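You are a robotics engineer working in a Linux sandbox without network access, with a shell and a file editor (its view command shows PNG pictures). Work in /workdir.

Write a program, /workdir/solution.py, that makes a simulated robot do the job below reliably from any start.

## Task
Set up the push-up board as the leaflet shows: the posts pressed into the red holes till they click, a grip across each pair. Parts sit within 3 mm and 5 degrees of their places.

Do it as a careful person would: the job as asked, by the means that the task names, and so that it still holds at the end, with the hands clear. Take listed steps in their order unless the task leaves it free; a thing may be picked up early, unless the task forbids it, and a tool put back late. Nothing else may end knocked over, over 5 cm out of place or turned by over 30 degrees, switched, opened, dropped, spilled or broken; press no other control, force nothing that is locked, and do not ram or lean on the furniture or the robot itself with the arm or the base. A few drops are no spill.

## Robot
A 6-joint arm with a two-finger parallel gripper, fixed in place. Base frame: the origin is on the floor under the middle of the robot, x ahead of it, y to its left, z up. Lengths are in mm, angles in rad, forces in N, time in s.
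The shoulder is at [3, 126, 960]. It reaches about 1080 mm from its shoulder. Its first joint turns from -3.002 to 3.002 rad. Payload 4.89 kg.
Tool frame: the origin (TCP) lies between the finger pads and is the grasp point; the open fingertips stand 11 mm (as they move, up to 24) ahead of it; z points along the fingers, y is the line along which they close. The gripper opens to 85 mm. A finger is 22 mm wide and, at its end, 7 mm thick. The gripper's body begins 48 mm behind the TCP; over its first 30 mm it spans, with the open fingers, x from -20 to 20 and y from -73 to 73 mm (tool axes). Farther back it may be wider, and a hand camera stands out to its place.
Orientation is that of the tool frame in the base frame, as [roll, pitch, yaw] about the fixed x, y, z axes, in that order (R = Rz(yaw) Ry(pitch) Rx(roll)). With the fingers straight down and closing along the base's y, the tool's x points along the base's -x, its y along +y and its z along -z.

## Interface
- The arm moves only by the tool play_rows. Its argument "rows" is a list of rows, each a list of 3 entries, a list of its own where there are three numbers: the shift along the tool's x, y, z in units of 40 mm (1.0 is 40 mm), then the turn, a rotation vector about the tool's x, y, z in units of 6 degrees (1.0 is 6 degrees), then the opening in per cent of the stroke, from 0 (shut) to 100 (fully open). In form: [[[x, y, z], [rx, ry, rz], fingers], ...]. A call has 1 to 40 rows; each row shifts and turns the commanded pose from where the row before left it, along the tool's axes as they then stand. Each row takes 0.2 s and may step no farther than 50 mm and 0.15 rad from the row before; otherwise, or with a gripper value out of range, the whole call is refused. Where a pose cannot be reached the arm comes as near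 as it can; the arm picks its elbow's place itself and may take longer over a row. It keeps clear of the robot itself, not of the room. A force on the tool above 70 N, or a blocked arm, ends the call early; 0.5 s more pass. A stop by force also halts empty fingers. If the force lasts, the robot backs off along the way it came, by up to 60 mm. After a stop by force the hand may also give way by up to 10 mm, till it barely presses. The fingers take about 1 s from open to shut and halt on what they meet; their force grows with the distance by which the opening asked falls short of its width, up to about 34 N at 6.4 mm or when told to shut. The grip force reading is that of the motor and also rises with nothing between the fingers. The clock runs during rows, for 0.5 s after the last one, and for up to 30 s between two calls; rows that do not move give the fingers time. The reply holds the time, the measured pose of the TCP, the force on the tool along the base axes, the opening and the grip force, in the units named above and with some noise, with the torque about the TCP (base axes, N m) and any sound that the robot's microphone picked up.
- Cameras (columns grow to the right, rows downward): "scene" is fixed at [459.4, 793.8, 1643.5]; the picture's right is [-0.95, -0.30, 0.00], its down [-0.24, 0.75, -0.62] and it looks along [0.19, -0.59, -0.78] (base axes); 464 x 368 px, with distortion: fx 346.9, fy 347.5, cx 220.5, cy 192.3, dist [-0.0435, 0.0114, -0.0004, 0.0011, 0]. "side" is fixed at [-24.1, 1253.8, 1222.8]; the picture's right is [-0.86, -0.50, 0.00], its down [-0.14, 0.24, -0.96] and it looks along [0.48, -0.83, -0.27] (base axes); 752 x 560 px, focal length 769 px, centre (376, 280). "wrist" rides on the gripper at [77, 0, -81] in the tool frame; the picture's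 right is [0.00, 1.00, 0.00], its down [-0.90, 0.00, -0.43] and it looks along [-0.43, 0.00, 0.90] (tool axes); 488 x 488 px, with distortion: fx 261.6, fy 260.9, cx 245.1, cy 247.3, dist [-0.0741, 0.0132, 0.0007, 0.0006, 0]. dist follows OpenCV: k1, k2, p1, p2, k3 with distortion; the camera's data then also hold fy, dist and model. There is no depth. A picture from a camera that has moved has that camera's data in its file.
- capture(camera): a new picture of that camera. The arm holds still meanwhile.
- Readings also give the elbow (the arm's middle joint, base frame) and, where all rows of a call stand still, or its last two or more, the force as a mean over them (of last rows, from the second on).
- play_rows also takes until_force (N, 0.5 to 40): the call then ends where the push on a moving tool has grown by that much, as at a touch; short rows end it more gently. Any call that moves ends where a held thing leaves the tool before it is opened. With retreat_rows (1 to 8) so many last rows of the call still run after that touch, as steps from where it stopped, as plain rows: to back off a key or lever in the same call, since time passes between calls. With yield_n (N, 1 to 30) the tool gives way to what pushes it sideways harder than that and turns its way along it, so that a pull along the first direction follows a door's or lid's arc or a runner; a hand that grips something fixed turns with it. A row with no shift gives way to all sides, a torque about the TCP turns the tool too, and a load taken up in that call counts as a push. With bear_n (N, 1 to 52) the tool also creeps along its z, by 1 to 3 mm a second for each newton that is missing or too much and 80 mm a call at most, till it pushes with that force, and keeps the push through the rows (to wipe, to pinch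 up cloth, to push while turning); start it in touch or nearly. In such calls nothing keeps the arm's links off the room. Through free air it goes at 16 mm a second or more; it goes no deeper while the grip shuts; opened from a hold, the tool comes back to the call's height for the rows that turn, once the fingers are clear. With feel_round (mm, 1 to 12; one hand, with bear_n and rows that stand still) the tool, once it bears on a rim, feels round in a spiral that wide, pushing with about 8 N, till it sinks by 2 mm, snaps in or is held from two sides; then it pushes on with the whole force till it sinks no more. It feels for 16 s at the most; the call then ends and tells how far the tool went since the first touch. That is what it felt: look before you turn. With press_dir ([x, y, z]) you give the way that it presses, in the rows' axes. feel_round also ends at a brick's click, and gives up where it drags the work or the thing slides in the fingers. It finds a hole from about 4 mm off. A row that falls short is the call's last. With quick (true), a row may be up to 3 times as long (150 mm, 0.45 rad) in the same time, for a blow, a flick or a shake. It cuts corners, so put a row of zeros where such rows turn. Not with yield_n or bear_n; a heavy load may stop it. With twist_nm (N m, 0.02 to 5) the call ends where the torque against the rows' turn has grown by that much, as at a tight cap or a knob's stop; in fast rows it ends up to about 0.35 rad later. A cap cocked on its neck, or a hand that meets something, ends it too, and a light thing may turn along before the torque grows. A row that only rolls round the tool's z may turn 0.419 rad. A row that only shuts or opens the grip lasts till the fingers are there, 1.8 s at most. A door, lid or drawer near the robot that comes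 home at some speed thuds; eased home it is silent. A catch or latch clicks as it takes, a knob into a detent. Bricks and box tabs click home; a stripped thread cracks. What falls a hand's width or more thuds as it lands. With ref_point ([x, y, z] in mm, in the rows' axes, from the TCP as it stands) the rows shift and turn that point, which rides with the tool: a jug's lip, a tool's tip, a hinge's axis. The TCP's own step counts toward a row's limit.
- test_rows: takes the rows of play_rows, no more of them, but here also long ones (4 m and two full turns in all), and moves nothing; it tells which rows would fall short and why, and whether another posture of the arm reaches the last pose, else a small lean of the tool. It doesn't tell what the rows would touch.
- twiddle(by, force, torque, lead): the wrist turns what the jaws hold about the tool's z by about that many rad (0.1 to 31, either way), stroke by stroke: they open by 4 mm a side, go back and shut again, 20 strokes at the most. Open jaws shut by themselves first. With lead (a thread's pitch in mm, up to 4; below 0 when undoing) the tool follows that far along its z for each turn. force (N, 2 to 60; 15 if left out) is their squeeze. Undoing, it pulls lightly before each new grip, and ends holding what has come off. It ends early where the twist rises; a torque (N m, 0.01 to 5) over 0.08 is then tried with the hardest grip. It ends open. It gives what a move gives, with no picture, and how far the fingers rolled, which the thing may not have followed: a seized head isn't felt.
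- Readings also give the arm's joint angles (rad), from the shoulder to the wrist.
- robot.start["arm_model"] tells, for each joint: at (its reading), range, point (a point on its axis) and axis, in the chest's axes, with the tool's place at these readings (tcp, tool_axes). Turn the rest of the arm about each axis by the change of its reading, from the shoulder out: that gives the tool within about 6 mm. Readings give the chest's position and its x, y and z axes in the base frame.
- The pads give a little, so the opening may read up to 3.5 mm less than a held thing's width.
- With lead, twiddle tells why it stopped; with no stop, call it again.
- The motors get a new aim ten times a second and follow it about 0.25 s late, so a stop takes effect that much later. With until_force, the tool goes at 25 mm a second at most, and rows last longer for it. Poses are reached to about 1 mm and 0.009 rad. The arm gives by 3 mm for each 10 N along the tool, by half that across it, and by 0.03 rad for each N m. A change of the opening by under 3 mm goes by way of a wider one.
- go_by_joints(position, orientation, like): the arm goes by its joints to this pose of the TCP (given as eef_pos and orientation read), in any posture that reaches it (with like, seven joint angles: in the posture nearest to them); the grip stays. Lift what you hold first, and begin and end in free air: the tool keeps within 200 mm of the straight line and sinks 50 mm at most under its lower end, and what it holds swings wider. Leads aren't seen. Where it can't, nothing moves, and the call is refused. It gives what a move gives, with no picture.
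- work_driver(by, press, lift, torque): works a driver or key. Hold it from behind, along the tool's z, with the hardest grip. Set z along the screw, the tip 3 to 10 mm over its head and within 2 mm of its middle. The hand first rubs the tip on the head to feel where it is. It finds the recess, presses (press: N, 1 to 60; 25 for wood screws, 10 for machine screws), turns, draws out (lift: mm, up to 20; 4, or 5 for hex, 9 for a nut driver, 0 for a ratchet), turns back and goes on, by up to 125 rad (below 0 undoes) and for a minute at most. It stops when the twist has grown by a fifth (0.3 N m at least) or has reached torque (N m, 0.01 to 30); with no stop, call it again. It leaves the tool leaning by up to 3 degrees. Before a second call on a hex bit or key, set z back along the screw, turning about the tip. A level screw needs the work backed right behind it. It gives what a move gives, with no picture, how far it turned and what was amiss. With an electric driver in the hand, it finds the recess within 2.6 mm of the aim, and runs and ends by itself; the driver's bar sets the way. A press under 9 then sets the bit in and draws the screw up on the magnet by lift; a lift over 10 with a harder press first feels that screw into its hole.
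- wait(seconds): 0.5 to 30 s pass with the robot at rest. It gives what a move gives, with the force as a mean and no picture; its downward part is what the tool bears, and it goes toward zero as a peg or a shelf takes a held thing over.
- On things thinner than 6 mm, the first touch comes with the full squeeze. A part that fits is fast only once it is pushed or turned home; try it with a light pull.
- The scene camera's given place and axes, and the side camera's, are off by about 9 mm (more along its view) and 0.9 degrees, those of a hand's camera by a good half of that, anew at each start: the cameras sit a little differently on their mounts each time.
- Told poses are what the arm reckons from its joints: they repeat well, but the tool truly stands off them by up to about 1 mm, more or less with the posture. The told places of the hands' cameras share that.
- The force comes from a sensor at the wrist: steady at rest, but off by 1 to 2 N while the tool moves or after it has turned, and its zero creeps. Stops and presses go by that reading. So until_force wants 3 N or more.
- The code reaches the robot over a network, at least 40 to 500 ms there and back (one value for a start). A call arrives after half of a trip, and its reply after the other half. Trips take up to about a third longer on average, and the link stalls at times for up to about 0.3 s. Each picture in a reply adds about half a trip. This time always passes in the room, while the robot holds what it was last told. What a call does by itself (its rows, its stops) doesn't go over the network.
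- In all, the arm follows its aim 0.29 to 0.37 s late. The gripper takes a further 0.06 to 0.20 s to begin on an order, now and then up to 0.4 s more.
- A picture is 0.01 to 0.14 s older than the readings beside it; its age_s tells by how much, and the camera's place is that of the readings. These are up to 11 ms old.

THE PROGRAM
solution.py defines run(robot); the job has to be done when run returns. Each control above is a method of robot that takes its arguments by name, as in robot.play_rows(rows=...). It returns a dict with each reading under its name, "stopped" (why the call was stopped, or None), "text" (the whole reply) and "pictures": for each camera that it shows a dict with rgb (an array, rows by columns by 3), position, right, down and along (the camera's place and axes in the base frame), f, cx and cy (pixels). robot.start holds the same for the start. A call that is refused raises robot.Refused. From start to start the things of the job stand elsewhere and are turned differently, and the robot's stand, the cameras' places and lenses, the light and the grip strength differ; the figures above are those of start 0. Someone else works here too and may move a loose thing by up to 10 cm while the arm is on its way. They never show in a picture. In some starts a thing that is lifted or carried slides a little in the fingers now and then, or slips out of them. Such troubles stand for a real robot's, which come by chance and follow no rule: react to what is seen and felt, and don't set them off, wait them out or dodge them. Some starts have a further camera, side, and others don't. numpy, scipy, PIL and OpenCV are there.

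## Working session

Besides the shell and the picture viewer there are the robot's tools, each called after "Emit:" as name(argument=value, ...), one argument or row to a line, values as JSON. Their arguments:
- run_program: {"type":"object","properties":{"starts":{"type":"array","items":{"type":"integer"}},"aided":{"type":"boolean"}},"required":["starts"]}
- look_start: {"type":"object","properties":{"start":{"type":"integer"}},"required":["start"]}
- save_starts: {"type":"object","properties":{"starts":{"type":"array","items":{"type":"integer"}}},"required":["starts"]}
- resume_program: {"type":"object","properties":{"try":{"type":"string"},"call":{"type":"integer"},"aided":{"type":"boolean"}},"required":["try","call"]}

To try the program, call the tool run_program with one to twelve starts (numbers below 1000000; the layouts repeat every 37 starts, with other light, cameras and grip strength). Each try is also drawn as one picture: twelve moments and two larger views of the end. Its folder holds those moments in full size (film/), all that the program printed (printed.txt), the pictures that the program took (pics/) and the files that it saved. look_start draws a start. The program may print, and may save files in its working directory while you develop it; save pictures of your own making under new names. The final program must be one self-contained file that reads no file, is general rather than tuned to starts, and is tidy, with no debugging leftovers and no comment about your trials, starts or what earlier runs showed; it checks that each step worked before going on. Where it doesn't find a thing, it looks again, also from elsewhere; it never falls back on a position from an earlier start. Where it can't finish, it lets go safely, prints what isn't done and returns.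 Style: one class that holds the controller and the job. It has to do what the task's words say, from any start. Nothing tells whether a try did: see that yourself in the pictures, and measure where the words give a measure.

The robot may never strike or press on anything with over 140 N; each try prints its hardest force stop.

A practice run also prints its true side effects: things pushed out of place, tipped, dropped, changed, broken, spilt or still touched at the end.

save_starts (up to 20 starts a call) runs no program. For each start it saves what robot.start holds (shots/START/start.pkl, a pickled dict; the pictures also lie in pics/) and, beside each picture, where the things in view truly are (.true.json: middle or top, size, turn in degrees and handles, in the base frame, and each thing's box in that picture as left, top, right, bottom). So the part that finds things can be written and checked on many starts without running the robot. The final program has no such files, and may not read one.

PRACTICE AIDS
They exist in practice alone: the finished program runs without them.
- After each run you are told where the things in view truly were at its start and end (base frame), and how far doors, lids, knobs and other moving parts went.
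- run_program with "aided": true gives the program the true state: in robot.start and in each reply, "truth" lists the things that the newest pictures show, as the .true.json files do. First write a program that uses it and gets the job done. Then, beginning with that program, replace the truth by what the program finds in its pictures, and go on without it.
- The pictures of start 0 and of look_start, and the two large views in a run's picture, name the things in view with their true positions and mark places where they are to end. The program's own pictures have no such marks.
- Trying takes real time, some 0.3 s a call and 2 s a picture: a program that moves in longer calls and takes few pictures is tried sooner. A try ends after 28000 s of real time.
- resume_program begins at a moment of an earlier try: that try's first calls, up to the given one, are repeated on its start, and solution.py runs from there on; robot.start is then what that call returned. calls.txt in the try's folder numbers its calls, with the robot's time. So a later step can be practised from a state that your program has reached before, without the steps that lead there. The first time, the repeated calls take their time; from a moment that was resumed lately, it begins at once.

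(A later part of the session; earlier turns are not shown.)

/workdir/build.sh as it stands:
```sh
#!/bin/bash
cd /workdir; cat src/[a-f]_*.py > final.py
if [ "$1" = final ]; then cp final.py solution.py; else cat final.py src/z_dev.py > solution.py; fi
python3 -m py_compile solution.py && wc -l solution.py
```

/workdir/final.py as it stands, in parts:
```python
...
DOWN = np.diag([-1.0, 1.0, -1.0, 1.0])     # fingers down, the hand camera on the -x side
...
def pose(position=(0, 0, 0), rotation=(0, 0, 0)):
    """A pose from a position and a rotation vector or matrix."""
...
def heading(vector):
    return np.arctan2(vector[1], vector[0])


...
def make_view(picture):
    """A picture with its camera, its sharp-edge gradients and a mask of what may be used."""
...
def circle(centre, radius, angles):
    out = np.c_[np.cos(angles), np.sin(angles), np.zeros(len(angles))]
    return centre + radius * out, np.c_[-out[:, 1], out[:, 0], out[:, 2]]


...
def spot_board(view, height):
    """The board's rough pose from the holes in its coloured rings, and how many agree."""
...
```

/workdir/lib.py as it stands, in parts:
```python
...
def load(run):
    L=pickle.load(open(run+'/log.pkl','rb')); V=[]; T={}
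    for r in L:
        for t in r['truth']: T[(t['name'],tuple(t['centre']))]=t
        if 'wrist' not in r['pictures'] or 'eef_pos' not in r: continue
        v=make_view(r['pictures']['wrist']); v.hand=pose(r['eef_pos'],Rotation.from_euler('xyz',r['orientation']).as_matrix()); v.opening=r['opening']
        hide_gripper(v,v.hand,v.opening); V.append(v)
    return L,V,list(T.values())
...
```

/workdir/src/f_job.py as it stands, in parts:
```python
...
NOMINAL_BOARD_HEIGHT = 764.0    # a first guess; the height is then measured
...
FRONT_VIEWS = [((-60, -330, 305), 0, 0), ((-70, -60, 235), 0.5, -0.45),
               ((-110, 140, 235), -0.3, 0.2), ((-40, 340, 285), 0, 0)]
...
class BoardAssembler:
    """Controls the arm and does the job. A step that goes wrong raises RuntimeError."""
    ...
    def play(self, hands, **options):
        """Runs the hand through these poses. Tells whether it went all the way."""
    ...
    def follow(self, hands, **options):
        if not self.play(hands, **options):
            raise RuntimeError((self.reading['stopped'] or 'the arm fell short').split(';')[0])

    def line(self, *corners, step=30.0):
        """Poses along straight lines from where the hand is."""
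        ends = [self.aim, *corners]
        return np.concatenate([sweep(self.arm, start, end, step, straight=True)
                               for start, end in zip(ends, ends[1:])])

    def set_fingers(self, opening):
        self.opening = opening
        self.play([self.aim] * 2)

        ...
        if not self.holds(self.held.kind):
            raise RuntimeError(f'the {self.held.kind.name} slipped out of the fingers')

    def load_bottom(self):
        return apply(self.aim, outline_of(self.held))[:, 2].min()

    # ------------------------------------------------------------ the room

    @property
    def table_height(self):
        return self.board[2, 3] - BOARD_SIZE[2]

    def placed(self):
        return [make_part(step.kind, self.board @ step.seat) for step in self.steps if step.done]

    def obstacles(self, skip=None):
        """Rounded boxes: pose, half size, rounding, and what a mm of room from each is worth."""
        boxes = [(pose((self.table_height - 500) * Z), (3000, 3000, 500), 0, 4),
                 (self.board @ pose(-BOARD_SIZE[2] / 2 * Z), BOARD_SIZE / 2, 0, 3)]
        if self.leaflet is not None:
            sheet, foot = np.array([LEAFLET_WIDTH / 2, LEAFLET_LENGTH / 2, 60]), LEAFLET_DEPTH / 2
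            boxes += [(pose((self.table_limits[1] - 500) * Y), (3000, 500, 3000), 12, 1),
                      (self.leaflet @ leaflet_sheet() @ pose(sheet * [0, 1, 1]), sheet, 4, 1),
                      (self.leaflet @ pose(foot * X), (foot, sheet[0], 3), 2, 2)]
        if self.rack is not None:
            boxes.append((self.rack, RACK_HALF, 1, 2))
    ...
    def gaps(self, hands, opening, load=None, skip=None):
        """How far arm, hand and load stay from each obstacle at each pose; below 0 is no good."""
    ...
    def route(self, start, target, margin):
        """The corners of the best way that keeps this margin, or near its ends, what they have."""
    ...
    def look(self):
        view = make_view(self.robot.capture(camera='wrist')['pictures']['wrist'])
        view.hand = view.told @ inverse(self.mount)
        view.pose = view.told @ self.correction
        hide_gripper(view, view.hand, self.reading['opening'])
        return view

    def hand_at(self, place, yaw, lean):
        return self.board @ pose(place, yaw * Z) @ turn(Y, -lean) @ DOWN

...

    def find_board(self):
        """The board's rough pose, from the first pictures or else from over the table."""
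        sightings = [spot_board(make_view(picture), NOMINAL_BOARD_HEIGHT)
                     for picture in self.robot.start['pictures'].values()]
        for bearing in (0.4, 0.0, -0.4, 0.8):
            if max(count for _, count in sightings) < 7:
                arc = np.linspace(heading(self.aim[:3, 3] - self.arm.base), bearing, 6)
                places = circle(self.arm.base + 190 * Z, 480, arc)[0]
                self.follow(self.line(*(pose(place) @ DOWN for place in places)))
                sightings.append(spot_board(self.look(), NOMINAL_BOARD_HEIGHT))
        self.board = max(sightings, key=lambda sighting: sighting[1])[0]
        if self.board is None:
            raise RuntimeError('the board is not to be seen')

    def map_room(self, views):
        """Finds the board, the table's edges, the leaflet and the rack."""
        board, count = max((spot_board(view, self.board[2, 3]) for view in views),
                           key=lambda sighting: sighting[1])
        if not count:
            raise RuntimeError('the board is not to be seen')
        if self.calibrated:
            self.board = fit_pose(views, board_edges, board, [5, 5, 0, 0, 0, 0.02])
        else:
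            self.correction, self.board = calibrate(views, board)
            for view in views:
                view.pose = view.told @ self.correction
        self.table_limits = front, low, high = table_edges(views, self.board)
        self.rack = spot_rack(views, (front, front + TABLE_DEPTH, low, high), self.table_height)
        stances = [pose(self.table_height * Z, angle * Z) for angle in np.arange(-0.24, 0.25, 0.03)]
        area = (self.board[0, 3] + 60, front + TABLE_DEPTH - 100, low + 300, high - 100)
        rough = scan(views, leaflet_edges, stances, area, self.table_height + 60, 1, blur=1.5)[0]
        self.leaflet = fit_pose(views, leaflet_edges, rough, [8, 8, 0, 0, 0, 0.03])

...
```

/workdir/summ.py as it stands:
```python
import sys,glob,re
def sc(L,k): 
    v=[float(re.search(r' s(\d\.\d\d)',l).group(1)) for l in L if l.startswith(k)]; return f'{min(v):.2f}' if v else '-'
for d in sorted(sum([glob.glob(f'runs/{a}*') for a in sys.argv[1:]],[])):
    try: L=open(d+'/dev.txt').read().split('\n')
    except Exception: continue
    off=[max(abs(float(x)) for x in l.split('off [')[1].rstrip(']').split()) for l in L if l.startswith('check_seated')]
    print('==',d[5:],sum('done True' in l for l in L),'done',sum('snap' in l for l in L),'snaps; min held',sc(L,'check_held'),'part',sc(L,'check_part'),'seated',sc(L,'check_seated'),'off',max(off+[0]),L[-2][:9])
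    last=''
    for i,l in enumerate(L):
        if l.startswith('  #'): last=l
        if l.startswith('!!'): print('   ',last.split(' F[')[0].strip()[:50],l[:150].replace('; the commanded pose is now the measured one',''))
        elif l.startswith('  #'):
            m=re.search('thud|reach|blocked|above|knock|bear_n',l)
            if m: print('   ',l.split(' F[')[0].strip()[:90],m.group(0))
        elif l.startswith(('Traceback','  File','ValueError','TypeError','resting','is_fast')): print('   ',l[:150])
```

```bash
cd /workdir && python3 - <<'E'
s=open('src/f_job.py').read()
old=s[s.index("    def find_board(self):"):s.index("    def map_room(self, views):")]
new='''    def find_board(self):
        """The board's rough pose, from the first pictures or else from over the table."""
        sightings = [spot_board(make_view(picture), NOMINAL_BOARD_HEIGHT)
                     for picture in self.robot.start['pictures'].values()]
        if self.bearing > 0.9:
            self.swing_to(0.7)
        for bearing in (0.4, 0.0, -0.4, 0.8):
            if max(count for _, count in sightings) < 7:
                self.swing_to(bearing)
                sightings.append(spot_board(self.look(), NOMINAL_BOARD_HEIGHT))
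        self.board = max(sightings, key=lambda sighting: sighting[1])[0]
        if self.board is None:
            raise RuntimeError('the board is not to be seen')

'''
s=s.replace(old,new)
s=s.replace('''    def set_fingers(self, opening):''','''    @property
    def bearing(self):
        return heading(self.aim[:3, 3] - self.arm.base)

    def swing_to(self, bearing):
        """Takes the hand round the robot's stand on a wide, high arc."""
        places = circle(self.arm.base + 150 * Z, 520, np.linspace(self.bearing, bearing, 5))[0]
        self.follow(self.line(*(pose(place) @ DOWN for place in places)))

    def set_fingers(self, opening):''')
open('src/f_job.py','w').write(s)
E
cat > t36.py <<'E'
from lib import *
st=pickle.load(open(f'shots/204/start.pkl','rb'))
for az in (55,70,80,90,100,110):
    J=BoardAssembler(SimpleNamespace(start=st,Refused=KeyError)); J.board=pose((530,100,764))
    H=np.array([pose(p)@DOWN for p in circle(J.arm.base+150*Z,520,np.radians([az]))[0]])
    print(az,J.gaps(H,85).round())
J.aim=pose(circle(J.arm.base+150*Z,520,np.array([0.7]))[0][0])@DOWN
for b in [(450,0),(530,100),(600,-100),(480,200)]:
    J.board=pose((*b,764))
    print([c[:3,3].round().tolist() for c in J.route(J.aim,J.hand_at(*FRONT_VIEWS[0]),35)])
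E
python3 t36.py; ./build.sh
```

```text
55 [[1436. 1024.  751.  505.  181.  671.]]
70 [[1436. 1164.  751.  505.  120.  592.]]
80 [[1436. 1322.  751.  505.   72.  540.]]
90 [[1436. 1509.  751.  505.   19.  488.]]
100 [[1436. 1712.  751.  505.  -38.  435.]]
110 [[1436. 1918.  751.  505.  -55.  383.]]
[[390.0, -330.0, 1069.0]]
[[470.0, -230.0, 1069.0]]
[[540.0, -430.0, 1069.0]]
[[420.0, -130.0, 1069.0]]
1672 solution.py
```

```bash
cd /workdir && python3 - <<'E'
s=open('src/f_job.py').read()
s=s.replace("self.follow(self.line(*(pose(place) @ DOWN for place in places)))","self.play(self.line(*(pose(place) @ DOWN for place in places)))")
open('src/f_job.py','w').write(s)
E
./build.sh
```

```text
1672 solution.py
```

Emit:
run_program(
  starts=[204,301,311,315,413,425,427,428,430,432,433,434],
)

```text
start 204: the program ran to its end; ended at 426 s after 151 calls; force stops 0; side effects: none; picture: runs/021_start204/film.png
truly, at the start (base frame, mm): handle grip middle [435.0, -74.0, 757.0], turned 75.0 degrees; handle grip middle [681.0, -174.0, 757.0], turned 7.0 degrees; handle post middle [414.0, 664.0, 784.0], turned 43.0 degrees; handle post middle [798.0, 540.0, 784.0], turned -146.0 degrees; handle post middle [545.0, 683.0, 784.0], turned 102.0 degrees; handle post middle [835.0, 636.0, 784.0], turned -103.0 degrees
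truly, at the end (base frame, mm): handle grip middle [580.0, 57.0, 836.0], turned 180.0 degrees; handle grip middle [579.0, 543.0, 836.0], turned 0.0 degrees; handle post middle [635.0, 543.0, 790.0], turned 28.0 degrees; handle post middle [524.0, 57.0, 790.0], turned -131.0 degrees; handle post middle [525.0, 543.0, 790.0], turned 102.0 degrees; handle post middle [634.0, 57.0, 790.0], turned -148.0 degrees; push-up board middle [579.0, 300.0, 752.0], turned -90.0 degrees; leaflet middle [847.0, 261.0, 873.0], turned -91.0 degrees
truly, parts that move: light switch rocker turns from -7 (shut) to 7 (open) degrees: 7 at the start, 7 to 7 on the way, 7 at the end
left grip: the grip is not where it was seen
the board is set up

start 301: the program ran to its end; ended at 316 s after 137 calls; force stops 0; side effects: none; picture: runs/021_start301/film.png
truly, at the start (base frame, mm): handle grip middle [439.0, -170.0, 757.0], turned -97.0 degrees; handle grip middle [589.0, -240.0, 757.0], turned -43.0 degrees; handle post middle [733.0, 472.0, 784.0], turned -137.0 degrees; handle post middle [831.0, 515.0, 784.0], turned 93.0 degrees; handle post middle [425.0, 271.0, 784.0], turned -89.0 degrees; handle post middle [435.0, 369.0, 784.0], turned -51.0 degrees
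truly, at the end (base frame, mm): handle grip middle [579.0, -43.0, 836.0], turned 0.0 degrees; handle grip middle [580.0, 443.0, 836.0], turned 0.0 degrees; handle post middle [525.0, 443.0, 790.0], turned 177.0 degrees; handle post middle [635.0, 443.0, 790.0], turned 126.0 degrees; handle post middle [525.0, -43.0, 790.0], turned -118.0 degrees; handle post middle [635.0, -43.0, 790.0], turned -94.0 degrees; push-up board middle [580.0, 200.0, 752.0], turned -90.0 degrees; leaflet middle [805.0, 201.0, 873.0], turned -94.0 degrees
far right post: the post has slid in the fingers
the board is set up

start 311: the program ran to its end; ended at 364 s after 147 calls; force stops 0; side effects: none; picture: runs/021_start311/film.png
truly, at the start (base frame, mm): handle grip middle [747.0, -224.0, 757.0], turned 152.0 degrees; handle grip middle [465.0, -221.0, 757.0], turned 71.0 degrees; handle post middle [426.0, 410.0, 784.0], turned 83.0 degrees; handle post middle [424.0, 333.0, 784.0], turned -23.0 degrees; handle post middle [729.0, 415.0, 784.0], turned -8.0 degrees; handle post middle [629.0, 535.0, 784.0], turned 114.0 degrees
truly, at the end (base frame, mm): handle grip middle [580.0, 393.0, 836.0], turned 180.0 degrees; handle grip middle [579.0, -93.0, 836.0], turned 180.0 degrees; handle post middle [633.0, -93.0, 790.0], turned 22.0 degrees; handle post middle [523.0, -92.0, 790.0], turned -85.0 degrees; handle post middle [524.0, 394.0, 790.0], turned 7.0 degrees; handle post middle [634.0, 393.0, 790.0], turned 114.0 degrees; push-up board middle [579.0, 150.0, 752.0], turned -90.0 degrees; leaflet middle [818.0, 129.0, 873.0], turned -92.0 degrees
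truly, parts that move: light switch rocker turns from -7 (shut) to 7 (open) degrees: 7 at the start, 7 to 7 on the way, 7 at the end
right grip: the grip did not go home
the board is set up

start 315: the program ran to its end; ended at 381 s after 159 calls; force stops 0; side effects: none; picture: runs/021_start315/film.png
truly, at the start (base frame, mm): handle grip middle [435.0, -74.0, 757.0], turned 75.0 degrees; handle grip middle [681.0, -174.0, 757.0], turned 7.0 degrees; handle post middle [414.0, 664.0, 784.0], turned 43.0 degrees; handle post middle [798.0, 540.0, 784.0], turned -146.0 degrees; handle post middle [545.0, 683.0, 784.0], turned 102.0 degrees; handle post middle [835.0, 636.0, 784.0], turned -103.0 degrees; push-up board middle [580.0, 300.0, 752.0], turned -90.0 degrees
truly, at the end (base frame, mm): handle grip middle [579.0, 57.0, 836.0], turned 180.0 degrees; handle grip middle [580.0, 542.0, 836.0], turned 0.0 degrees; handle post middle [635.0, 543.0, 790.0], turned 28.0 degrees; handle post middle [524.0, 57.0, 790.0], turned -144.0 degrees; handle post middle [525.0, 543.0, 790.0], turned 73.0 degrees; handle post middle [634.0, 57.0, 790.0], turned -150.0 degrees; push-up board middle [579.0, 300.0, 752.0], turned -90.0 degrees; leaflet middle [847.0, 261.0, 873.0], turned -91.0 degrees
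right grip: the grip is not where it was seen
the board is set up

start 413: the program ran to its end; ended at 304 s after 129 calls; force stops 0; side effects: none; picture: runs/021_start413/film.png
truly, at the start (base frame, mm): handle grip middle [481.0, -183.0, 757.0], turned 139.0 degrees; handle grip middle [737.0, -194.0, 757.0], turned -78.0 degrees; handle post middle [442.0, 208.0, 784.0], turned 52.0 degrees; handle post middle [418.0, 524.0, 784.0], turned -102.0 degrees; handle post middle [432.0, 431.0, 784.0], turned -61.0 degrees; handle post middle [730.0, 449.0, 784.0], turned -141.0 degrees; push-up board middle [580.0, 200.0, 752.0], turned -90.0 degrees
truly, at the end (base frame, mm): handle grip middle [580.0, -43.0, 836.0], turned 180.0 degrees; handle grip middle [580.0, 442.0, 836.0], turned 0.0 degrees; handle post middle [524.0, -43.0, 790.0], turned 23.0 degrees; handle post middle [635.0, 443.0, 790.0], turned -124.0 degrees; handle post middle [634.0, -43.0, 790.0], turned -106.0 degrees; handle post middle [525.0, 443.0, 790.0], turned -140.0 degrees; push-up board middle [579.0, 200.0, 752.0], turned -90.0 degrees
truly, parts that move: light switch rocker turns from -7 (shut) to 7 (open) degrees: 7 at the start, 7 to 7 on the way, 7 at the end
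far left post: the post was halted on its way
the board is set up

start 425: the program ran to its end; ended at 383 s after 152 calls; force stops 0; side effects: none; picture: runs/021_start425/film.png
truly, at the start (base frame, mm): handle grip middle [667.0, -206.0, 757.0], turned 14.0 degrees; handle grip middle [727.0, -306.0, 757.0], turned -164.0 degrees; handle post middle [575.0, 483.0, 784.0], turned -141.0 degrees; handle post middle [586.0, 347.0, 784.0], turned 45.0 degrees; handle post middle [749.0, 524.0, 784.0], turned -14.0 degrees; handle post middle [864.0, 493.0, 784.0], turned -103.0 degrees
truly, at the end (base frame, mm): handle grip middle [729.0, -93.0, 836.0], turned 0.0 degrees; handle grip middle [730.0, 393.0, 836.0], turned -180.0 degrees; handle post middle [675.0, 393.0, 790.0], turned -155.0 degrees; handle post middle [675.0, -93.0, 790.0], turned 15.0 degrees; handle post middle [785.0, 393.0, 790.0], turned -30.0 degrees; handle post middle [785.0, -93.0, 790.0], turned -134.0 degrees; push-up board middle [730.0, 150.0, 752.0], turned -90.0 degrees; leaflet middle [998.0, 118.0, 873.0], turned -92.0 degrees
truly, parts that move: light switch rocker turns from -7 (shut) to 7 (open) degrees: 7 at the start, 7 to 7 on the way, 7 at the end
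left grip: the grip slipped out of the fingers
the board is set up

start 427: the program ran to its end; ended at 301 s after 125 calls; force stops 0; side effects: none; picture: runs/021_start427/film.png
truly, at the start (base frame, mm): handle grip middle [885.0, -190.0, 757.0], turned -45.0 degrees; handle grip middle [617.0, -174.0, 757.0], turned 96.0 degrees; handle post middle [522.0, 574.0, 784.0], turned -80.0 degrees; handle post middle [535.0, 212.0, 784.0], turned 146.0 degrees; handle post middle [525.0, 419.0, 784.0], turned -165.0 degrees; handle post middle [848.0, 466.0, 784.0], turned 49.0 degrees
truly, at the end (base frame, mm): handle grip middle [680.0, 442.0, 836.0], turned 0.0 degrees; handle grip middle [680.0, -43.0, 836.0], turned 180.0 degrees; handle post middle [735.0, 443.0, 790.0], turned -94.0 degrees; handle post middle [625.0, -43.0, 790.0], turned 116.0 degrees; handle post middle [625.0, 443.0, 790.0], turned -165.0 degrees; handle post middle [735.0, -43.0, 790.0], turned -26.0 degrees; push-up board middle [680.0, 200.0, 752.0], turned -90.0 degrees; leaflet middle [920.0, 153.0, 873.0], turned -81.0 degrees
the board is set up

start 428: the program ran to its end; ended at 365 s after 138 calls; force stops 0; side effects: none; picture: runs/021_start428/film.png
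truly, at the start (base frame, mm): handle grip middle [657.0, -133.0, 757.0], turned 62.0 degrees; handle grip middle [555.0, -156.0, 757.0], turned -101.0 degrees; handle post middle [376.0, 492.0, 784.0], turned 109.0 degrees; handle post middle [728.0, 529.0, 784.0], turned 25.0 degrees; handle post middle [390.0, 339.0, 784.0], turned -86.0 degrees; handle post middle [635.0, 632.0, 784.0], turned -166.0 degrees; push-up board middle [530.0, 250.0, 752.0], turned -90.0 degrees; leaflet middle [780.0, 244.0, 873.0], turned -96.0 degrees
truly, at the end (base frame, mm): handle grip middle [529.0, 494.0, 836.0], turned 0.0 degrees; handle grip middle [528.0, 7.0, 836.0], turned 0.0 degrees; handle post middle [584.0, 7.0, 790.0], turned 48.0 degrees; handle post middle [474.0, 493.0, 790.0], turned 25.0 degrees; handle post middle [474.0, 7.0, 790.0], turned -132.0 degrees; handle post middle [584.0, 493.0, 790.0], turned 149.0 degrees; push-up board middle [529.0, 250.0, 752.0], turned -90.0 degrees; leaflet middle [780.0, 244.0, 873.0], turned -96.0 degrees
truly, parts that move: light switch rocker turns from -7 (shut) to 7 (open) degrees: 7 at the start, 7 to 7 on the way, 7 at the end
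near right post: the post did not go home
the board is set up

start 430: the program ran to its end; ended at 342 s after 149 calls; force stops 0; side effects: none; picture: runs/021_start430/film.png
truly, at the start (base frame, mm): handle grip middle [520.0, -167.0, 757.0], turned -126.0 degrees; handle grip middle [786.0, -104.0, 757.0], turned -73.0 degrees; handle post middle [481.0, 539.0, 784.0], turned 54.0 degrees; handle post middle [475.0, 637.0, 784.0], turned -88.0 degrees; handle post middle [479.0, 444.0, 784.0], turned -20.0 degrees; handle post middle [883.0, 615.0, 784.0], turned 63.0 degrees; light switch rocker middle [650.0, -336.0, 1143.0], turned to 7.0 degrees (shut -7.0, open 7.0); leaflet middle [878.0, 246.0, 873.0], turned -89.0 degrees; push-up board middle [630.0, 300.0, 752.0], turned -90.0 degrees
truly, at the end (base frame, mm): handle grip middle [630.0, 543.0, 836.0], turned 180.0 degrees; handle grip middle [630.0, 57.0, 836.0], turned 0.0 degrees; handle post middle [574.0, 543.0, 790.0], turned 39.0 degrees; handle post middle [684.0, 543.0, 790.0], turned -103.0 degrees; handle post middle [574.0, 57.0, 790.0], turned -65.0 degrees; handle post middle [684.0, 57.0, 790.0], turned 18.0 degrees; push-up board middle [629.0, 300.0, 752.0], turned -90.0 degrees; leaflet middle [878.0, 246.0, 873.0], turned -89.0 degrees
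truly, parts that move: light switch rocker turns from -7 (shut) to 7 (open) degrees: 7 at the start, 7 to 7 on the way, 7 at the end
right grip: the fingers met something on their way to the grip
the board is set up

start 432: the program ran to its end; ended at 330 s after 124 calls; force stops 0; side effects: none; picture: runs/021_start432/film.png
truly, at the start (base frame, mm): handle grip middle [836.0, -265.0, 757.0], turned -142.0 degrees; handle grip middle [866.0, -111.0, 757.0], turned -173.0 degrees; handle post middle [533.0, 297.0, 784.0], turned 96.0 degrees; handle post middle [844.0, 475.0, 784.0], turned -125.0 degrees; handle post middle [538.0, 385.0, 784.0], turned 80.0 degrees; handle post middle [749.0, 579.0, 784.0], turned 163.0 degrees; push-up board middle [680.0, 200.0, 752.0], turned -90.0 degrees
truly, at the end (base frame, mm): handle grip middle [679.0, 443.0, 836.0], turned 180.0 degrees; handle grip middle [680.0, -43.0, 836.0], turned 180.0 degrees; handle post middle [624.0, -43.0, 790.0], turned 66.0 degrees; handle post middle [624.0, 443.0, 790.0], turned -155.0 degrees; handle post middle [734.0, -43.0, 790.0], turned 35.0 degrees; handle post middle [734.0, 443.0, 790.0], turned 163.0 degrees; push-up board middle [679.0, 200.0, 752.0], turned -90.0 degrees; leaflet middle [938.0, 192.0, 873.0], turned -91.0 degrees
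truly, parts that move: light switch rocker turns from -7 (shut) to 7 (open) degrees: 7 at the start, 7 to 7 on the way, 7 at the end
the board is set up

start 433: the program ran to its end; ended at 561 s after 190 calls; force stops 0; side effects: none; picture: runs/021_start433/film.png
truly, at the start (base frame, mm): handle grip middle [489.0, -340.0, 757.0], turned 142.0 degrees; handle grip middle [679.0, -236.0, 757.0], turned -106.0 degrees; handle post middle [363.0, 536.0, 784.0], turned -64.0 degrees; handle post middle [728.0, 536.0, 757.0], turned 118.0 degrees; handle post middle [377.0, 187.0, 784.0], turned -65.0 degrees; handle post middle [754.0, 361.0, 784.0], turned 102.0 degrees; light switch rocker middle [550.0, -486.0, 1143.0], turned to 7.0 degrees (shut -7.0, open 7.0)
truly, at the end (base frame, mm): handle grip middle [530.0, 393.0, 836.0], turned 180.0 degrees; handle grip middle [528.0, -92.0, 836.0], turned -180.0 degrees; handle post middle [584.0, 393.0, 790.0], turned -79.0 degrees; handle post middle [474.0, -93.0, 790.0], turned -5.0 degrees; handle post middle [584.0, -93.0, 790.0], turned -109.0 degrees; handle post middle [474.0, 393.0, 790.0], turned 72.0 degrees; push-up board middle [529.0, 150.0, 752.0], turned -90.0 degrees; leaflet middle [772.0, 84.0, 873.0], turned -97.0 degrees
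truly, parts that move: light switch rocker turns from -7 (shut) to 7 (open) degrees: 7 at the start, 7 to 7 on the way, 7 at the end
near right post: the post slipped out of the fingers
near right post: the post slipped out of the fingers
the board is set up

start 434: the program ran to its end; ended at 348 s after 147 calls; force stops 0; side effects: none; picture: runs/021_start434/film.png
truly, at the start (base frame, mm): handle grip middle [491.0, -245.0, 757.0], turned 136.0 degrees; handle grip middle [798.0, -168.0, 757.0], turned 80.0 degrees; handle post middle [413.0, 379.0, 784.0], turned 10.0 degrees; handle post middle [695.0, 525.0, 784.0], turned -97.0 degrees; handle post middle [762.0, 414.0, 784.0], turned -119.0 degrees; handle post middle [436.0, 298.0, 784.0], turned -179.0 degrees; push-up board middle [580.0, 150.0, 752.0], turned -90.0 degrees; leaflet middle [853.0, 159.0, 873.0], turned -89.0 degrees
truly, at the end (base frame, mm): handle grip middle [580.0, -93.0, 836.0], turned 180.0 degrees; handle grip middle [580.0, 393.0, 836.0], turned 0.0 degrees; handle post middle [634.0, -93.0, 790.0], turned -65.0 degrees; handle post middle [635.0, 393.0, 790.0], turned -97.0 degrees; handle post middle [525.0, 393.0, 790.0], turned -44.0 degrees; handle post middle [524.0, -93.0, 790.0], turned 136.0 degrees; push-up board middle [580.0, 150.0, 752.0], turned -90.0 degrees; leaflet middle [853.0, 159.0, 873.0], turned -89.0 degrees
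truly, parts that move: light switch rocker turns from -7 (shut) to 7 (open) degrees: 7 at the start, 7 to 7 on the way, 7 at the end
right grip: the grip is not where it was seen
the board is set up
```

```bash
cd /workdir && python3 summ.py 021
```

```text
== 021_start204 6 done 4 snaps; min held 0.41 part 0.46 seated 0.56 off 1.9 cpu 50.40
    #49 capture !! left grip: the grip is not where it was seen grip [ 675.9 -173.9  756.9] ax[0.99 0.11 0.  ] s0.11
== 021_start301 6 done 4 snaps; min held 0.43 part 0.60 seated 0.61 off 1.5 cpu 27.98
    #86 t220.0 n8 {'until_force': 6} [627.1, -16.9, 82 !! far right post: the post has slid in the fingers 
== 021_start311 6 done 4 snaps; min held 0.42 part 0.49 seated 0.57 off 2.0 cpu 61.59
    #132 t344.1 n4 {'until_force': 6} [579.8, -92.5, 8 !! right grip: the grip did not go home 
== 021_start315 6 done 4 snaps; min held 0.49 part 0.54 seated 0.61 off 1.4 cpu 44.18
    #118 capture !! right grip: the grip is not where it was seen grip [433.6 -79.5 758.4] ax[ 0.25  0.97 -0.  ] s0.14
== 021_start413 6 done 4 snaps; min held 0.40 part 0.50 seated 0.55 off 2.1 cpu 29.95
    #21 t59.8 n8 {'until_force': 6} [454.7, 502.1, 823 !! far left post: the post was halted on its way 
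== 021_start425 6 done 4 snaps; min held 0.47 part 0.63 seated 0.61 off 1.8 cpu 45.35
    #51 t129.6 n8 {'until_force': 6} [736.1, -240.8, 8 !! left grip: the grip slipped out of the fingers 
== 021_start427 6 done 4 snaps; min held 0.45 part 0.59 seated 0.62 off 2.4 cpu 31.62
== 021_start428 6 done 4 snaps; min held 0.41 part 0.58 seated 0.58 off 3.0 cpu 33.63
    is_fast [0.0s] False
    #106 t295.5 n5 {'until_force': 6} [472.7, 7.3, 826 !! near right post: the post did not go home 
== 021_start430 6 done 4 snaps; min held 0.41 part 0.52 seated 0.62 off 1.5 cpu 41.69
    #110 t265.2 n13 {'until_force': 8} [786.6, -104.3, !! right grip: the fingers met something on their way to the grip 
== 021_start432 6 done 4 snaps; min held 0.40 part 0.57 seated 0.62 off 1.3 cpu 30.98
== 021_start433 6 done 4 snaps; min held 0.39 part 0.53 seated 0.54 off 2.1 cpu 98.48
    resting_hand [6.3s] [497.9 150.9 791.7] rv[  0.  175.6   0. ]
    #96 t295.2 n8 {'until_force': 6} [704.7, 362.5, 79 !! near right post: the post slipped out of the fingers 
    resting_hand [6.4s] [499.2 151.  791.3] rv[  -0.  -176.6   -0. ]
    #122 t370.9 n8 {'until_force': 6} [682.6, 335.7, 7 !! near right post: the post slipped out of the fingers 
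    resting_hand [6.7s] [497.3 151.  790.7] rv[  -0.  -176.5   -0. ]
== 021_start434 6 done 4 snaps; min held 0.42 part 0.49 seated 0.60 off 1.5 cpu 38.49
    #108 capture !! right grip: the grip is not where it was seen grip [ 487.5 -241.   757.3] ax[ 0.71 -0.71 -0.  ] s0.10
```

```bash
cd /workdir && ex(){ awk -v a="#$2 " -v b="#$3 " 'index($0,a){p=1} p{print} index($0,b){exit}' runs/$1/dev.txt | cut -c1-200; echo; }; ex 021_start413 13 26; ex 021_start428 94 114; ex 021_start430 106 113; ex 021_start311 124 142
```

```text
  #13 t25.1 n19  [754.1, -199.2, 972.2] F[-0.2, 0.8, -0.4] w85.2 g0.0
  #14 capture 
map_room [3.3s] board [581.2 201.2 764.7] rv[0.  0.  0.1] leaflet [847. 137. 741.] lim [ 381. -451.  603.] corr [-0.5  0.8 -9.7]
find_parts [11.9s] grip [ 483.  -182.1  756.6] ax[ 0.75 -0.66 -0.  ] s0.86 | grip [ 739.7 -192.9  756.9] ax[ 0.21 -0.98 -0.  ] s0.84 | post [731.3 450.5 784.2] ax[-0.01  0.    1.  ] s0.77 | post [443.
choose_grasp [1.6s] post [418.8 524.7 784.3] ax[0. 0. 1.] s0.59 cost 0 open 56.0 pointing [-0. -0. -1.]
route [0.1s] 2
  #15 t48.0 n24  [419.8, 525.3, 864.8] F[0.7, 0.7, 0.1] w56.4 g0.1
  #16 capture 
check_part [0.0s] post [418.8 525.7 783.3] ax[ 0. -0.  1.] s0.50
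  #17 t53.0 n11 {'until_force': 8} [419.1, 526.1, 790.5] F[0.3, 0.5, 0.7] w56.4 g0.0
  #18 capture 
check_part [0.0s] post [419.  526.3 783.5] ax[-0. -0.  1.] s0.63
  #19 t54.9 n2  [419.1, 526.1, 790.6] F[0.6, 0.4, 0.5] w36.3 g32.6
take [0.2s] held post [-0.1  0.   7.1] ax[-0.  0. -1.] s1.00
route [0.0s] [567. 427. 837.] [636. 444. 838.]
  #20 t56.9 n3 {'until_force': 6} [419.2, 526.1, 815.3] F[-0.7, 0.3, -0.4] w36.3 g32.7
  #21 t59.8 n8 {'until_force': 6} [454.7, 502.1, 823.6] F[0.5, 0.5, -0.8] w33.2 g32.8 stopped in row 6: the force on the tool changed by as much as was asked; the commanded pose now lies on the row's 
!! far left post: the post was halted on its way 
  #22 t60.8 n1  [454.8, 502.1, 824.6] F[0.3, 0.0, -0.4] w33.2 g32.7
  #23 t62.2 n3  [454.6, 502.1, 839.2] F[0.3, -0.7, 0.3] w33.2 g32.9
  #24 capture 
check_held [0.2s] post [ 2.9  1.2 38.3] ax[-0.12 -0.03 -0.99] s0.58
route [0.0s] [635. 443. 869.]
  #25 t64.0 n1 {'until_force': 6} [454.7, 502.2, 848.8] F[0.2, -0.3, -0.8] w33.2 g32.9
  #26 t68.3 n8 {'until_force': 6} [531.2, 476.8, 856.4] F[-0.3, 0.8, -0.8] w33.2 g32.9

  #94 t266.4 n8 {'until_force': 6} [447.2, 291.8, 830.1] F[0.3, -0.1, 0.2] w36.7 g29.7
  #95 t270.5 n8 {'until_force': 6} [497.0, 239.6, 829.7] F[0.3, 0.6, 0.3] w36.7 g29.5
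  #96 t274.7 n8 {'until_force': 6} [488.7, 162.1, 827.0] F[0.2, 0.5, 0.4] w36.7 g29.3
  #97 t278.8 n8 {'until_force': 6} [480.6, 85.1, 827.1] F[0.9, 0.2, 0.6] w36.7 g29.2
  #98 t283.2 n8 {'until_force': 6} [472.0, 7.5, 839.3] F[0.2, 0.8, 0.3] w36.7 g29.1
  #99 capture 
check_held [1.1s] post [-0.4  0.5  8.3] ax[-0.01  0.   -1.  ] s0.41
check_board [0.0s] d[ 0.6  0.1 -0.3] [ 0.87 81.  ]
line_up [1.3s] home [472.9   6.9 799.7]
  #100 t286.4 n2  [473.2, 6.9, 822.7] F[-0.1, 0.6, 0.4] w36.7 g29.2
  #101 t288.3 n8 {'until_force': 12.0} [472.8, 7.1, 814.5] F[0.3, -0.2, -0.7] w36.7 g29.7 stopped in row 4: the force on the tool changed by as much as was asked; the commanded pose now lies on the ro
  #102 capture 
check_held [0.1s] post [-0.4 -0.1  7.4] ax[ 0.01 -0.01 -1.  ] s0.48
  #103 t290.6 n2  [472.9, 7.0, 814.7] F[0.3, -0.2, -0.9] w36.7 g29.2
  #104 t292.1 n2  [473.0, 7.2, 817.6] F[0.3, -0.3, -0.6] w36.7 g30.1
  #105 t293.4 n1  [473.0, 7.2, 814.6] F[0.3, 0.0, -0.3] w36.7 g29.4
is_fast [0.0s] False
  #106 t295.5 n5 {'until_force': 6} [472.7, 7.3, 826.7] F[0.0, -0.2, -0.2] w36.7 g29.7
!! near right post: the post did not go home 
  #107 t296.8 n1  [472.7, 7.3, 826.7] F[0.2, 0.0, -0.2] w36.7 g29.9
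  #108 t298.4 n3  [472.6, 7.2, 841.3] F[-0.4, -0.3, -0.5] w36.7 g29.6
  #109 capture 
check_held [0.1s] post [-0.6 -0.1  7.5] ax[ 0.01 -0.01 -1.  ] s0.51
route [0.0s] [472.   7. 839.]
  #110 t300.6 n1 {'until_force': 6} [472.7, 7.0, 840.0] F[0.4, -0.3, 0.1] w36.7 g29.4
  #111 t301.9 n1 {'until_force': 6} [471.8, 6.7, 839.8] F[0.0, 0.5, -0.4] w36.7 g29.8
  #112 capture 
check_held [0.1s] post [-0.6 -0.1  7.5] ax[ 0.01 -0.01 -1.  ] s0.47
check_board [0.0s] d[ 0.7  0.2 -0.3] [ 0.87 80.  ]
line_up [0.2s] home [473.    7.6 798.9]
  #113 t304.3 n2  [473.4, 8.5, 822.4] F[0.2, 0.1, -0.3] w36.7 g30.0
  #114 t307.1 n8 {'until_force': 12.0} [472.5, 7.3, 798.8] F[-0.5, 0.1, 0.7] w36.7 g29.9 heard: snap stopped in row 8: the force on the tool changed by as much as was asked; the commanded pose now lie

  #106 t257.3 n6  [574.9, 57.0, 866.8] F[0.7, -0.3, -0.5] w44.3 g0.1
  #107 capture 
check_board [0.0s] d[-0.3 -0.3  0.2] [  0.85 104.  ]
check_seated [0.1s] post [575.3  57.3 788.5] ax[-0.01  0.    1.  ] s0.64 off [-0.1 -0.7 -1.4]
work_on [1.2s] === near right post done True
choose_grasp [0.3s] grip [ 786.9 -103.9  756.3] ax[ 0.29 -0.96  0.  ] s0.81 cost 7 open 56.0 pointing [ 0. -0. -1.]
route [0.1s] 3
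  #108 t261.0 n12  [787.1, -103.9, 859.8] F[2.6, -0.4, 0.1] w56.5 g0.1
  #109 capture 
check_part [0.1s] grip [ 786.1 -103.9  757.2] ax[ 0.3  -0.95 -0.  ] s0.84
  #110 t265.2 n13 {'until_force': 8} [786.6, -104.3, 793.3] F[-0.7, 0.0, 1.8] w56.9 g0.0 stopped in row 12: the force on the tool changed by as much as was asked; the commanded pose now lies on the ro
!! right grip: the fingers met something on their way to the grip 
  #111 t266.1 n1  [786.6, -104.4, 793.3] F[-0.3, 0.2, 1.3] w56.5 g0.2
  #112 t267.4 n3  [786.8, -104.2, 823.0] F[-0.2, -0.1, -1.3] w56.5 g0.0
  #113 t269.0 n4  [786.7, -104.4, 873.1] F[-0.9, -0.4, -0.3] w56.5 g0.0

  #124 t329.3 n8 {'until_force': 6} [528.9, -210.6, 823.4] F[-1.8, 0.3, -0.8] w34.1 g38.7
  #125 t332.7 n8 {'until_force': 6} [535.9, -193.6, 861.6] F[0.0, 0.3, 0.3] w34.1 g39.0
  #126 t336.6 n8 {'until_force': 6} [566.2, -126.2, 883.8] F[-1.9, 0.1, -0.3] w34.1 g38.6
  #127 t338.8 n4 {'until_force': 6} [581.0, -92.0, 883.8] F[-1.7, 0.2, -0.6] w34.1 g39.3
  #128 capture 
check_held [0.3s] grip [-0.4  1.2  9.4] ax[ 1.   -0.   -0.01] s0.62
check_board [0.0s] d[-1.  -0.2  0.5] [ 0.9 90. ]
line_up [0.6s] home [579.5 -92.5 847.2]
  #129 t340.5 n2  [578.9, -92.5, 865.8] F[-0.6, 0.9, -0.2] w34.1 g38.5
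  #130 t342.0 n7 {'until_force': 8.0} [579.0, -92.4, 859.5] F[0.0, -0.9, -1.3] w34.1 g38.7 stopped in row 4: the force on the tool changed by as much as was asked; the commanded pose now lies on the r
  #131 capture 
check_held [0.3s] grip [-0.5  1.2  9.5] ax[ 1.   -0.   -0.01] s0.62
  #132 t344.1 n4 {'until_force': 6} [579.8, -92.5, 871.2] F[-0.5, 0.0, -1.8] w34.1 g39.1
!! right grip: the grip did not go home 
  #133 t345.1 n1  [579.7, -92.4, 870.9] F[-0.2, 0.0, -1.7] w34.1 g38.8
  #134 t346.4 n3  [579.4, -92.1, 886.3] F[-0.2, -0.5, -1.0] w34.1 g39.1
  #135 capture 
check_held [0.3s] grip [-0.6  1.2  9.5] ax[ 1.   -0.   -0.01] s0.61
route [0.0s] [580. -92. 883.]
  #136 t347.9 n1 {'until_force': 6} [579.5, -92.1, 886.2] F[-0.2, -0.1, -0.9] w34.1 g39.0
  #137 t348.9 n1 {'until_force': 6} [580.1, -92.9, 883.0] F[-0.5, 0.3, 0.0] w34.1 g38.5
  #138 capture 
check_held [0.3s] grip [-0.6  1.2  9.5] ax[ 1.   -0.   -0.01] s0.60
check_board [0.0s] d[-1.  -0.5  0.5] [ 0.9 88. ]
line_up [0.3s] home [579.3 -92.7 847.3]
  #139 t350.5 n2  [580.0, -92.2, 866.7] F[0.1, 0.1, 0.5] w34.1 g38.1
  #140 t352.7 n7 {'until_force': 8.0} [579.0, -93.3, 846.8] F[-1.4, 0.4, 0.2] w34.1 g38.9 stopped in row 7: the force on the tool changed by as much as was asked; the commanded pose now lies on the ro
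  #141 t354.2 n2  [579.0, -93.3, 846.7] F[-1.1, 0.5, -0.2] w43.9 g0.1
  #142 t355.8 n4  [578.9, -92.9, 889.0] F[-0.6, 0.3, -0.4] w43.9 g0.1
```

```bash
cd /workdir && ex(){ awk -v a="#$2 " -v b="#$3 " 'index($0,a){p=1} p{print} index($0,b){exit}' runs/$1/dev.txt | cut -c1-260; echo; }; ex 021_start430 113 136; grep -n "" runs/021_start430/calls.txt | sed -n 108,113p | cut -c1-400; ls runs/021_start430/pics | sed -n 40,62p
```

```text
  #113 t269.0 n4  [786.7, -104.4, 873.1] F[-0.9, -0.4, -0.3] w56.5 g0.0
  #114 capture 
route [0.0s] 1
  #115 t272.0 n10  [569.2, -31.0, 1069.2] F[-4.2, -0.8, -0.3] w85.3 g0.1
  #116 capture 
route [0.0s] 1
  #117 t274.5 n8  [561.1, 240.9, 998.9] F[-4.8, -0.2, 2.2] w85.3 g0.0
  #118 capture 
route [0.0s] 1
  #119 t277.0 n8  [522.2, 440.9, 1000.3] F[-3.2, -1.0, -1.0] w85.3 g0.1
  #120 capture 
route [0.0s] 1
  #121 t279.1 n6  [590.9, 640.1, 1048.2] F[-3.8, 0.3, -0.6] w85.3 g0.1
  #122 capture 
route [0.0s] 1
  #123 t280.9 n4  [690.6, 579.3, 973.3] F[-2.8, -0.1, -0.5] w85.3 g0.0
  #124 capture 
route [0.0s] 1
  #125 t283.7 n9  [570.9, 600.6, 978.5] F[0.2, 0.1, 0.6] w85.3 g0.0
  #126 capture 
route [0.0s] 1
  #127 t288.5 n19  [800.1, -99.7, 971.6] F[-4.9, -0.2, -0.7] w85.3 g0.1
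  #128 capture 
map_room [3.4s] board [630.2 300.4 763.8] rv[ 0.  0. -0.] leaflet [879. 246. 740.] lim [ 430. -350.  702.] corr [2.5 0.5 6.1]
find_parts [7.2s] grip [ 784.2 -162.1  757. ] ax[ 0.27 -0.96 -0.  ] s0.81
choose_grasp [0.3s] grip [ 784.2 -162.1  757. ] ax[ 0.27 -0.96 -0.  ] s0.81 cost 11 open 56.0 pointing [ 0.03 -0.12 -0.99]
route [0.0s] 1
  #129 t302.6 n12  [782.9, -155.7, 862.4] F[-0.3, -0.3, -0.1] w56.5 g0.0
  #130 capture 
check_part [0.1s] grip [ 784.1 -162.   757. ] ax[ 0.27 -0.96 -0.  ] s0.85
  #131 t307.4 n13 {'until_force': 8} [783.4, -160.4, 768.4] F[-0.2, 0.3, -0.1] w56.5 g0.0
  #132 capture 
check_part [0.1s] grip [ 783.9 -162.3  757.2] ax[ 0.27 -0.96 -0.  ] s0.73
  #133 t309.4 n2  [783.4, -160.4, 768.5] F[-0.7, 0.3, -0.2] w33.8 g26.1
take [0.2s] held grip [-0.5  0.  11.4] ax[-0.99  0.    0.13] s1.00
route [0.1s] [695. -36. 814.] [695. -36. 884.] [628.  58. 884.]
  #134 t310.8 n1 {'until_force': 6} [783.5, -160.4, 778.8] F[0.4, -0.2, -1.8] w33.8 g25.6
  #135 t314.6 n8 {'until_force': 6} [739.3, -98.3, 780.9] F[-0.7, 0.1, 0.4] w33.8 g25.8
  #136 t318.7 n8 {'until_force': 6} [694.6, -36.1, 796.2] F[-1.4, 0.5, -1.1] w33.8 g26.0

108:108 261.0 s play_rows
109:109 261.1 s capture
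110:110 265.2 s play_rows
111:111 266.1 s play_rows
112:112 267.4 s play_rows
113:113 269.0 s play_rows
061_wrist.png
080_wrist.json
080_wrist.png
086_wrist.json
086_wrist.png
089_wrist.json
089_wrist.png
091_wrist.json
091_wrist.png
106_wrist.json
106_wrist.png
112_wrist.json
112_wrist.png
114_wrist.json
114_wrist.png
116_wrist.json
116_wrist.png
129_wrist.json
129_wrist.png
134_wrist.json
134_wrist.png
136_wrist.json
136_wrist.png
```

```bash
cd /workdir && cp -r src src_v4 && ./build.sh final && awk 'length>110{print FILENAME":"FNR": "length}' src/[a-f]*.py; awk 'length>100' solution.py | wc -l; python3 -m pyflakes solution.py 2>&1 | head; python3 - <<'E'
import ast,re,collections
src=open('solution.py').read(); t=ast.parse(src)
names=[n.name for n in ast.walk(t) if isinstance(n,ast.FunctionDef)]+[x.id for n in t.body if isinstance(n,ast.Assign) for tt in n.targets for x in ast.walk(tt) if isinstance(x,ast.Name)]
for n in names:
    if len(re.findall(r'\b'+n+r'\b',src))<2: print('unused',n)
for a in set(re.findall(r'self\.(\w+)',src)):
    if len(re.findall(r'\b'+a+r'\b',src))<2: print('attr',a)
E
awk 'length>100{print FILENAME":"FNR": "$0}' src/[a-f]*.py | wc
```

```text
1598 solution.py
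src/e_parts.py:164: 119
src/e_parts.py:171: 112
src/f_job.py:178: 113
src/f_job.py:261: 115
src/f_job.py:279: 114
src/f_job.py:285: 117
src/f_job.py:317: 115
src/f_job.py:435: 113
src/f_job.py:448: 115
src/f_job.py:456: 115
src/f_job.py:502: 111
src/f_job.py:596: 118
67
python3.13: No module named pyflakes
unused __init__
     67    1013    8410
```

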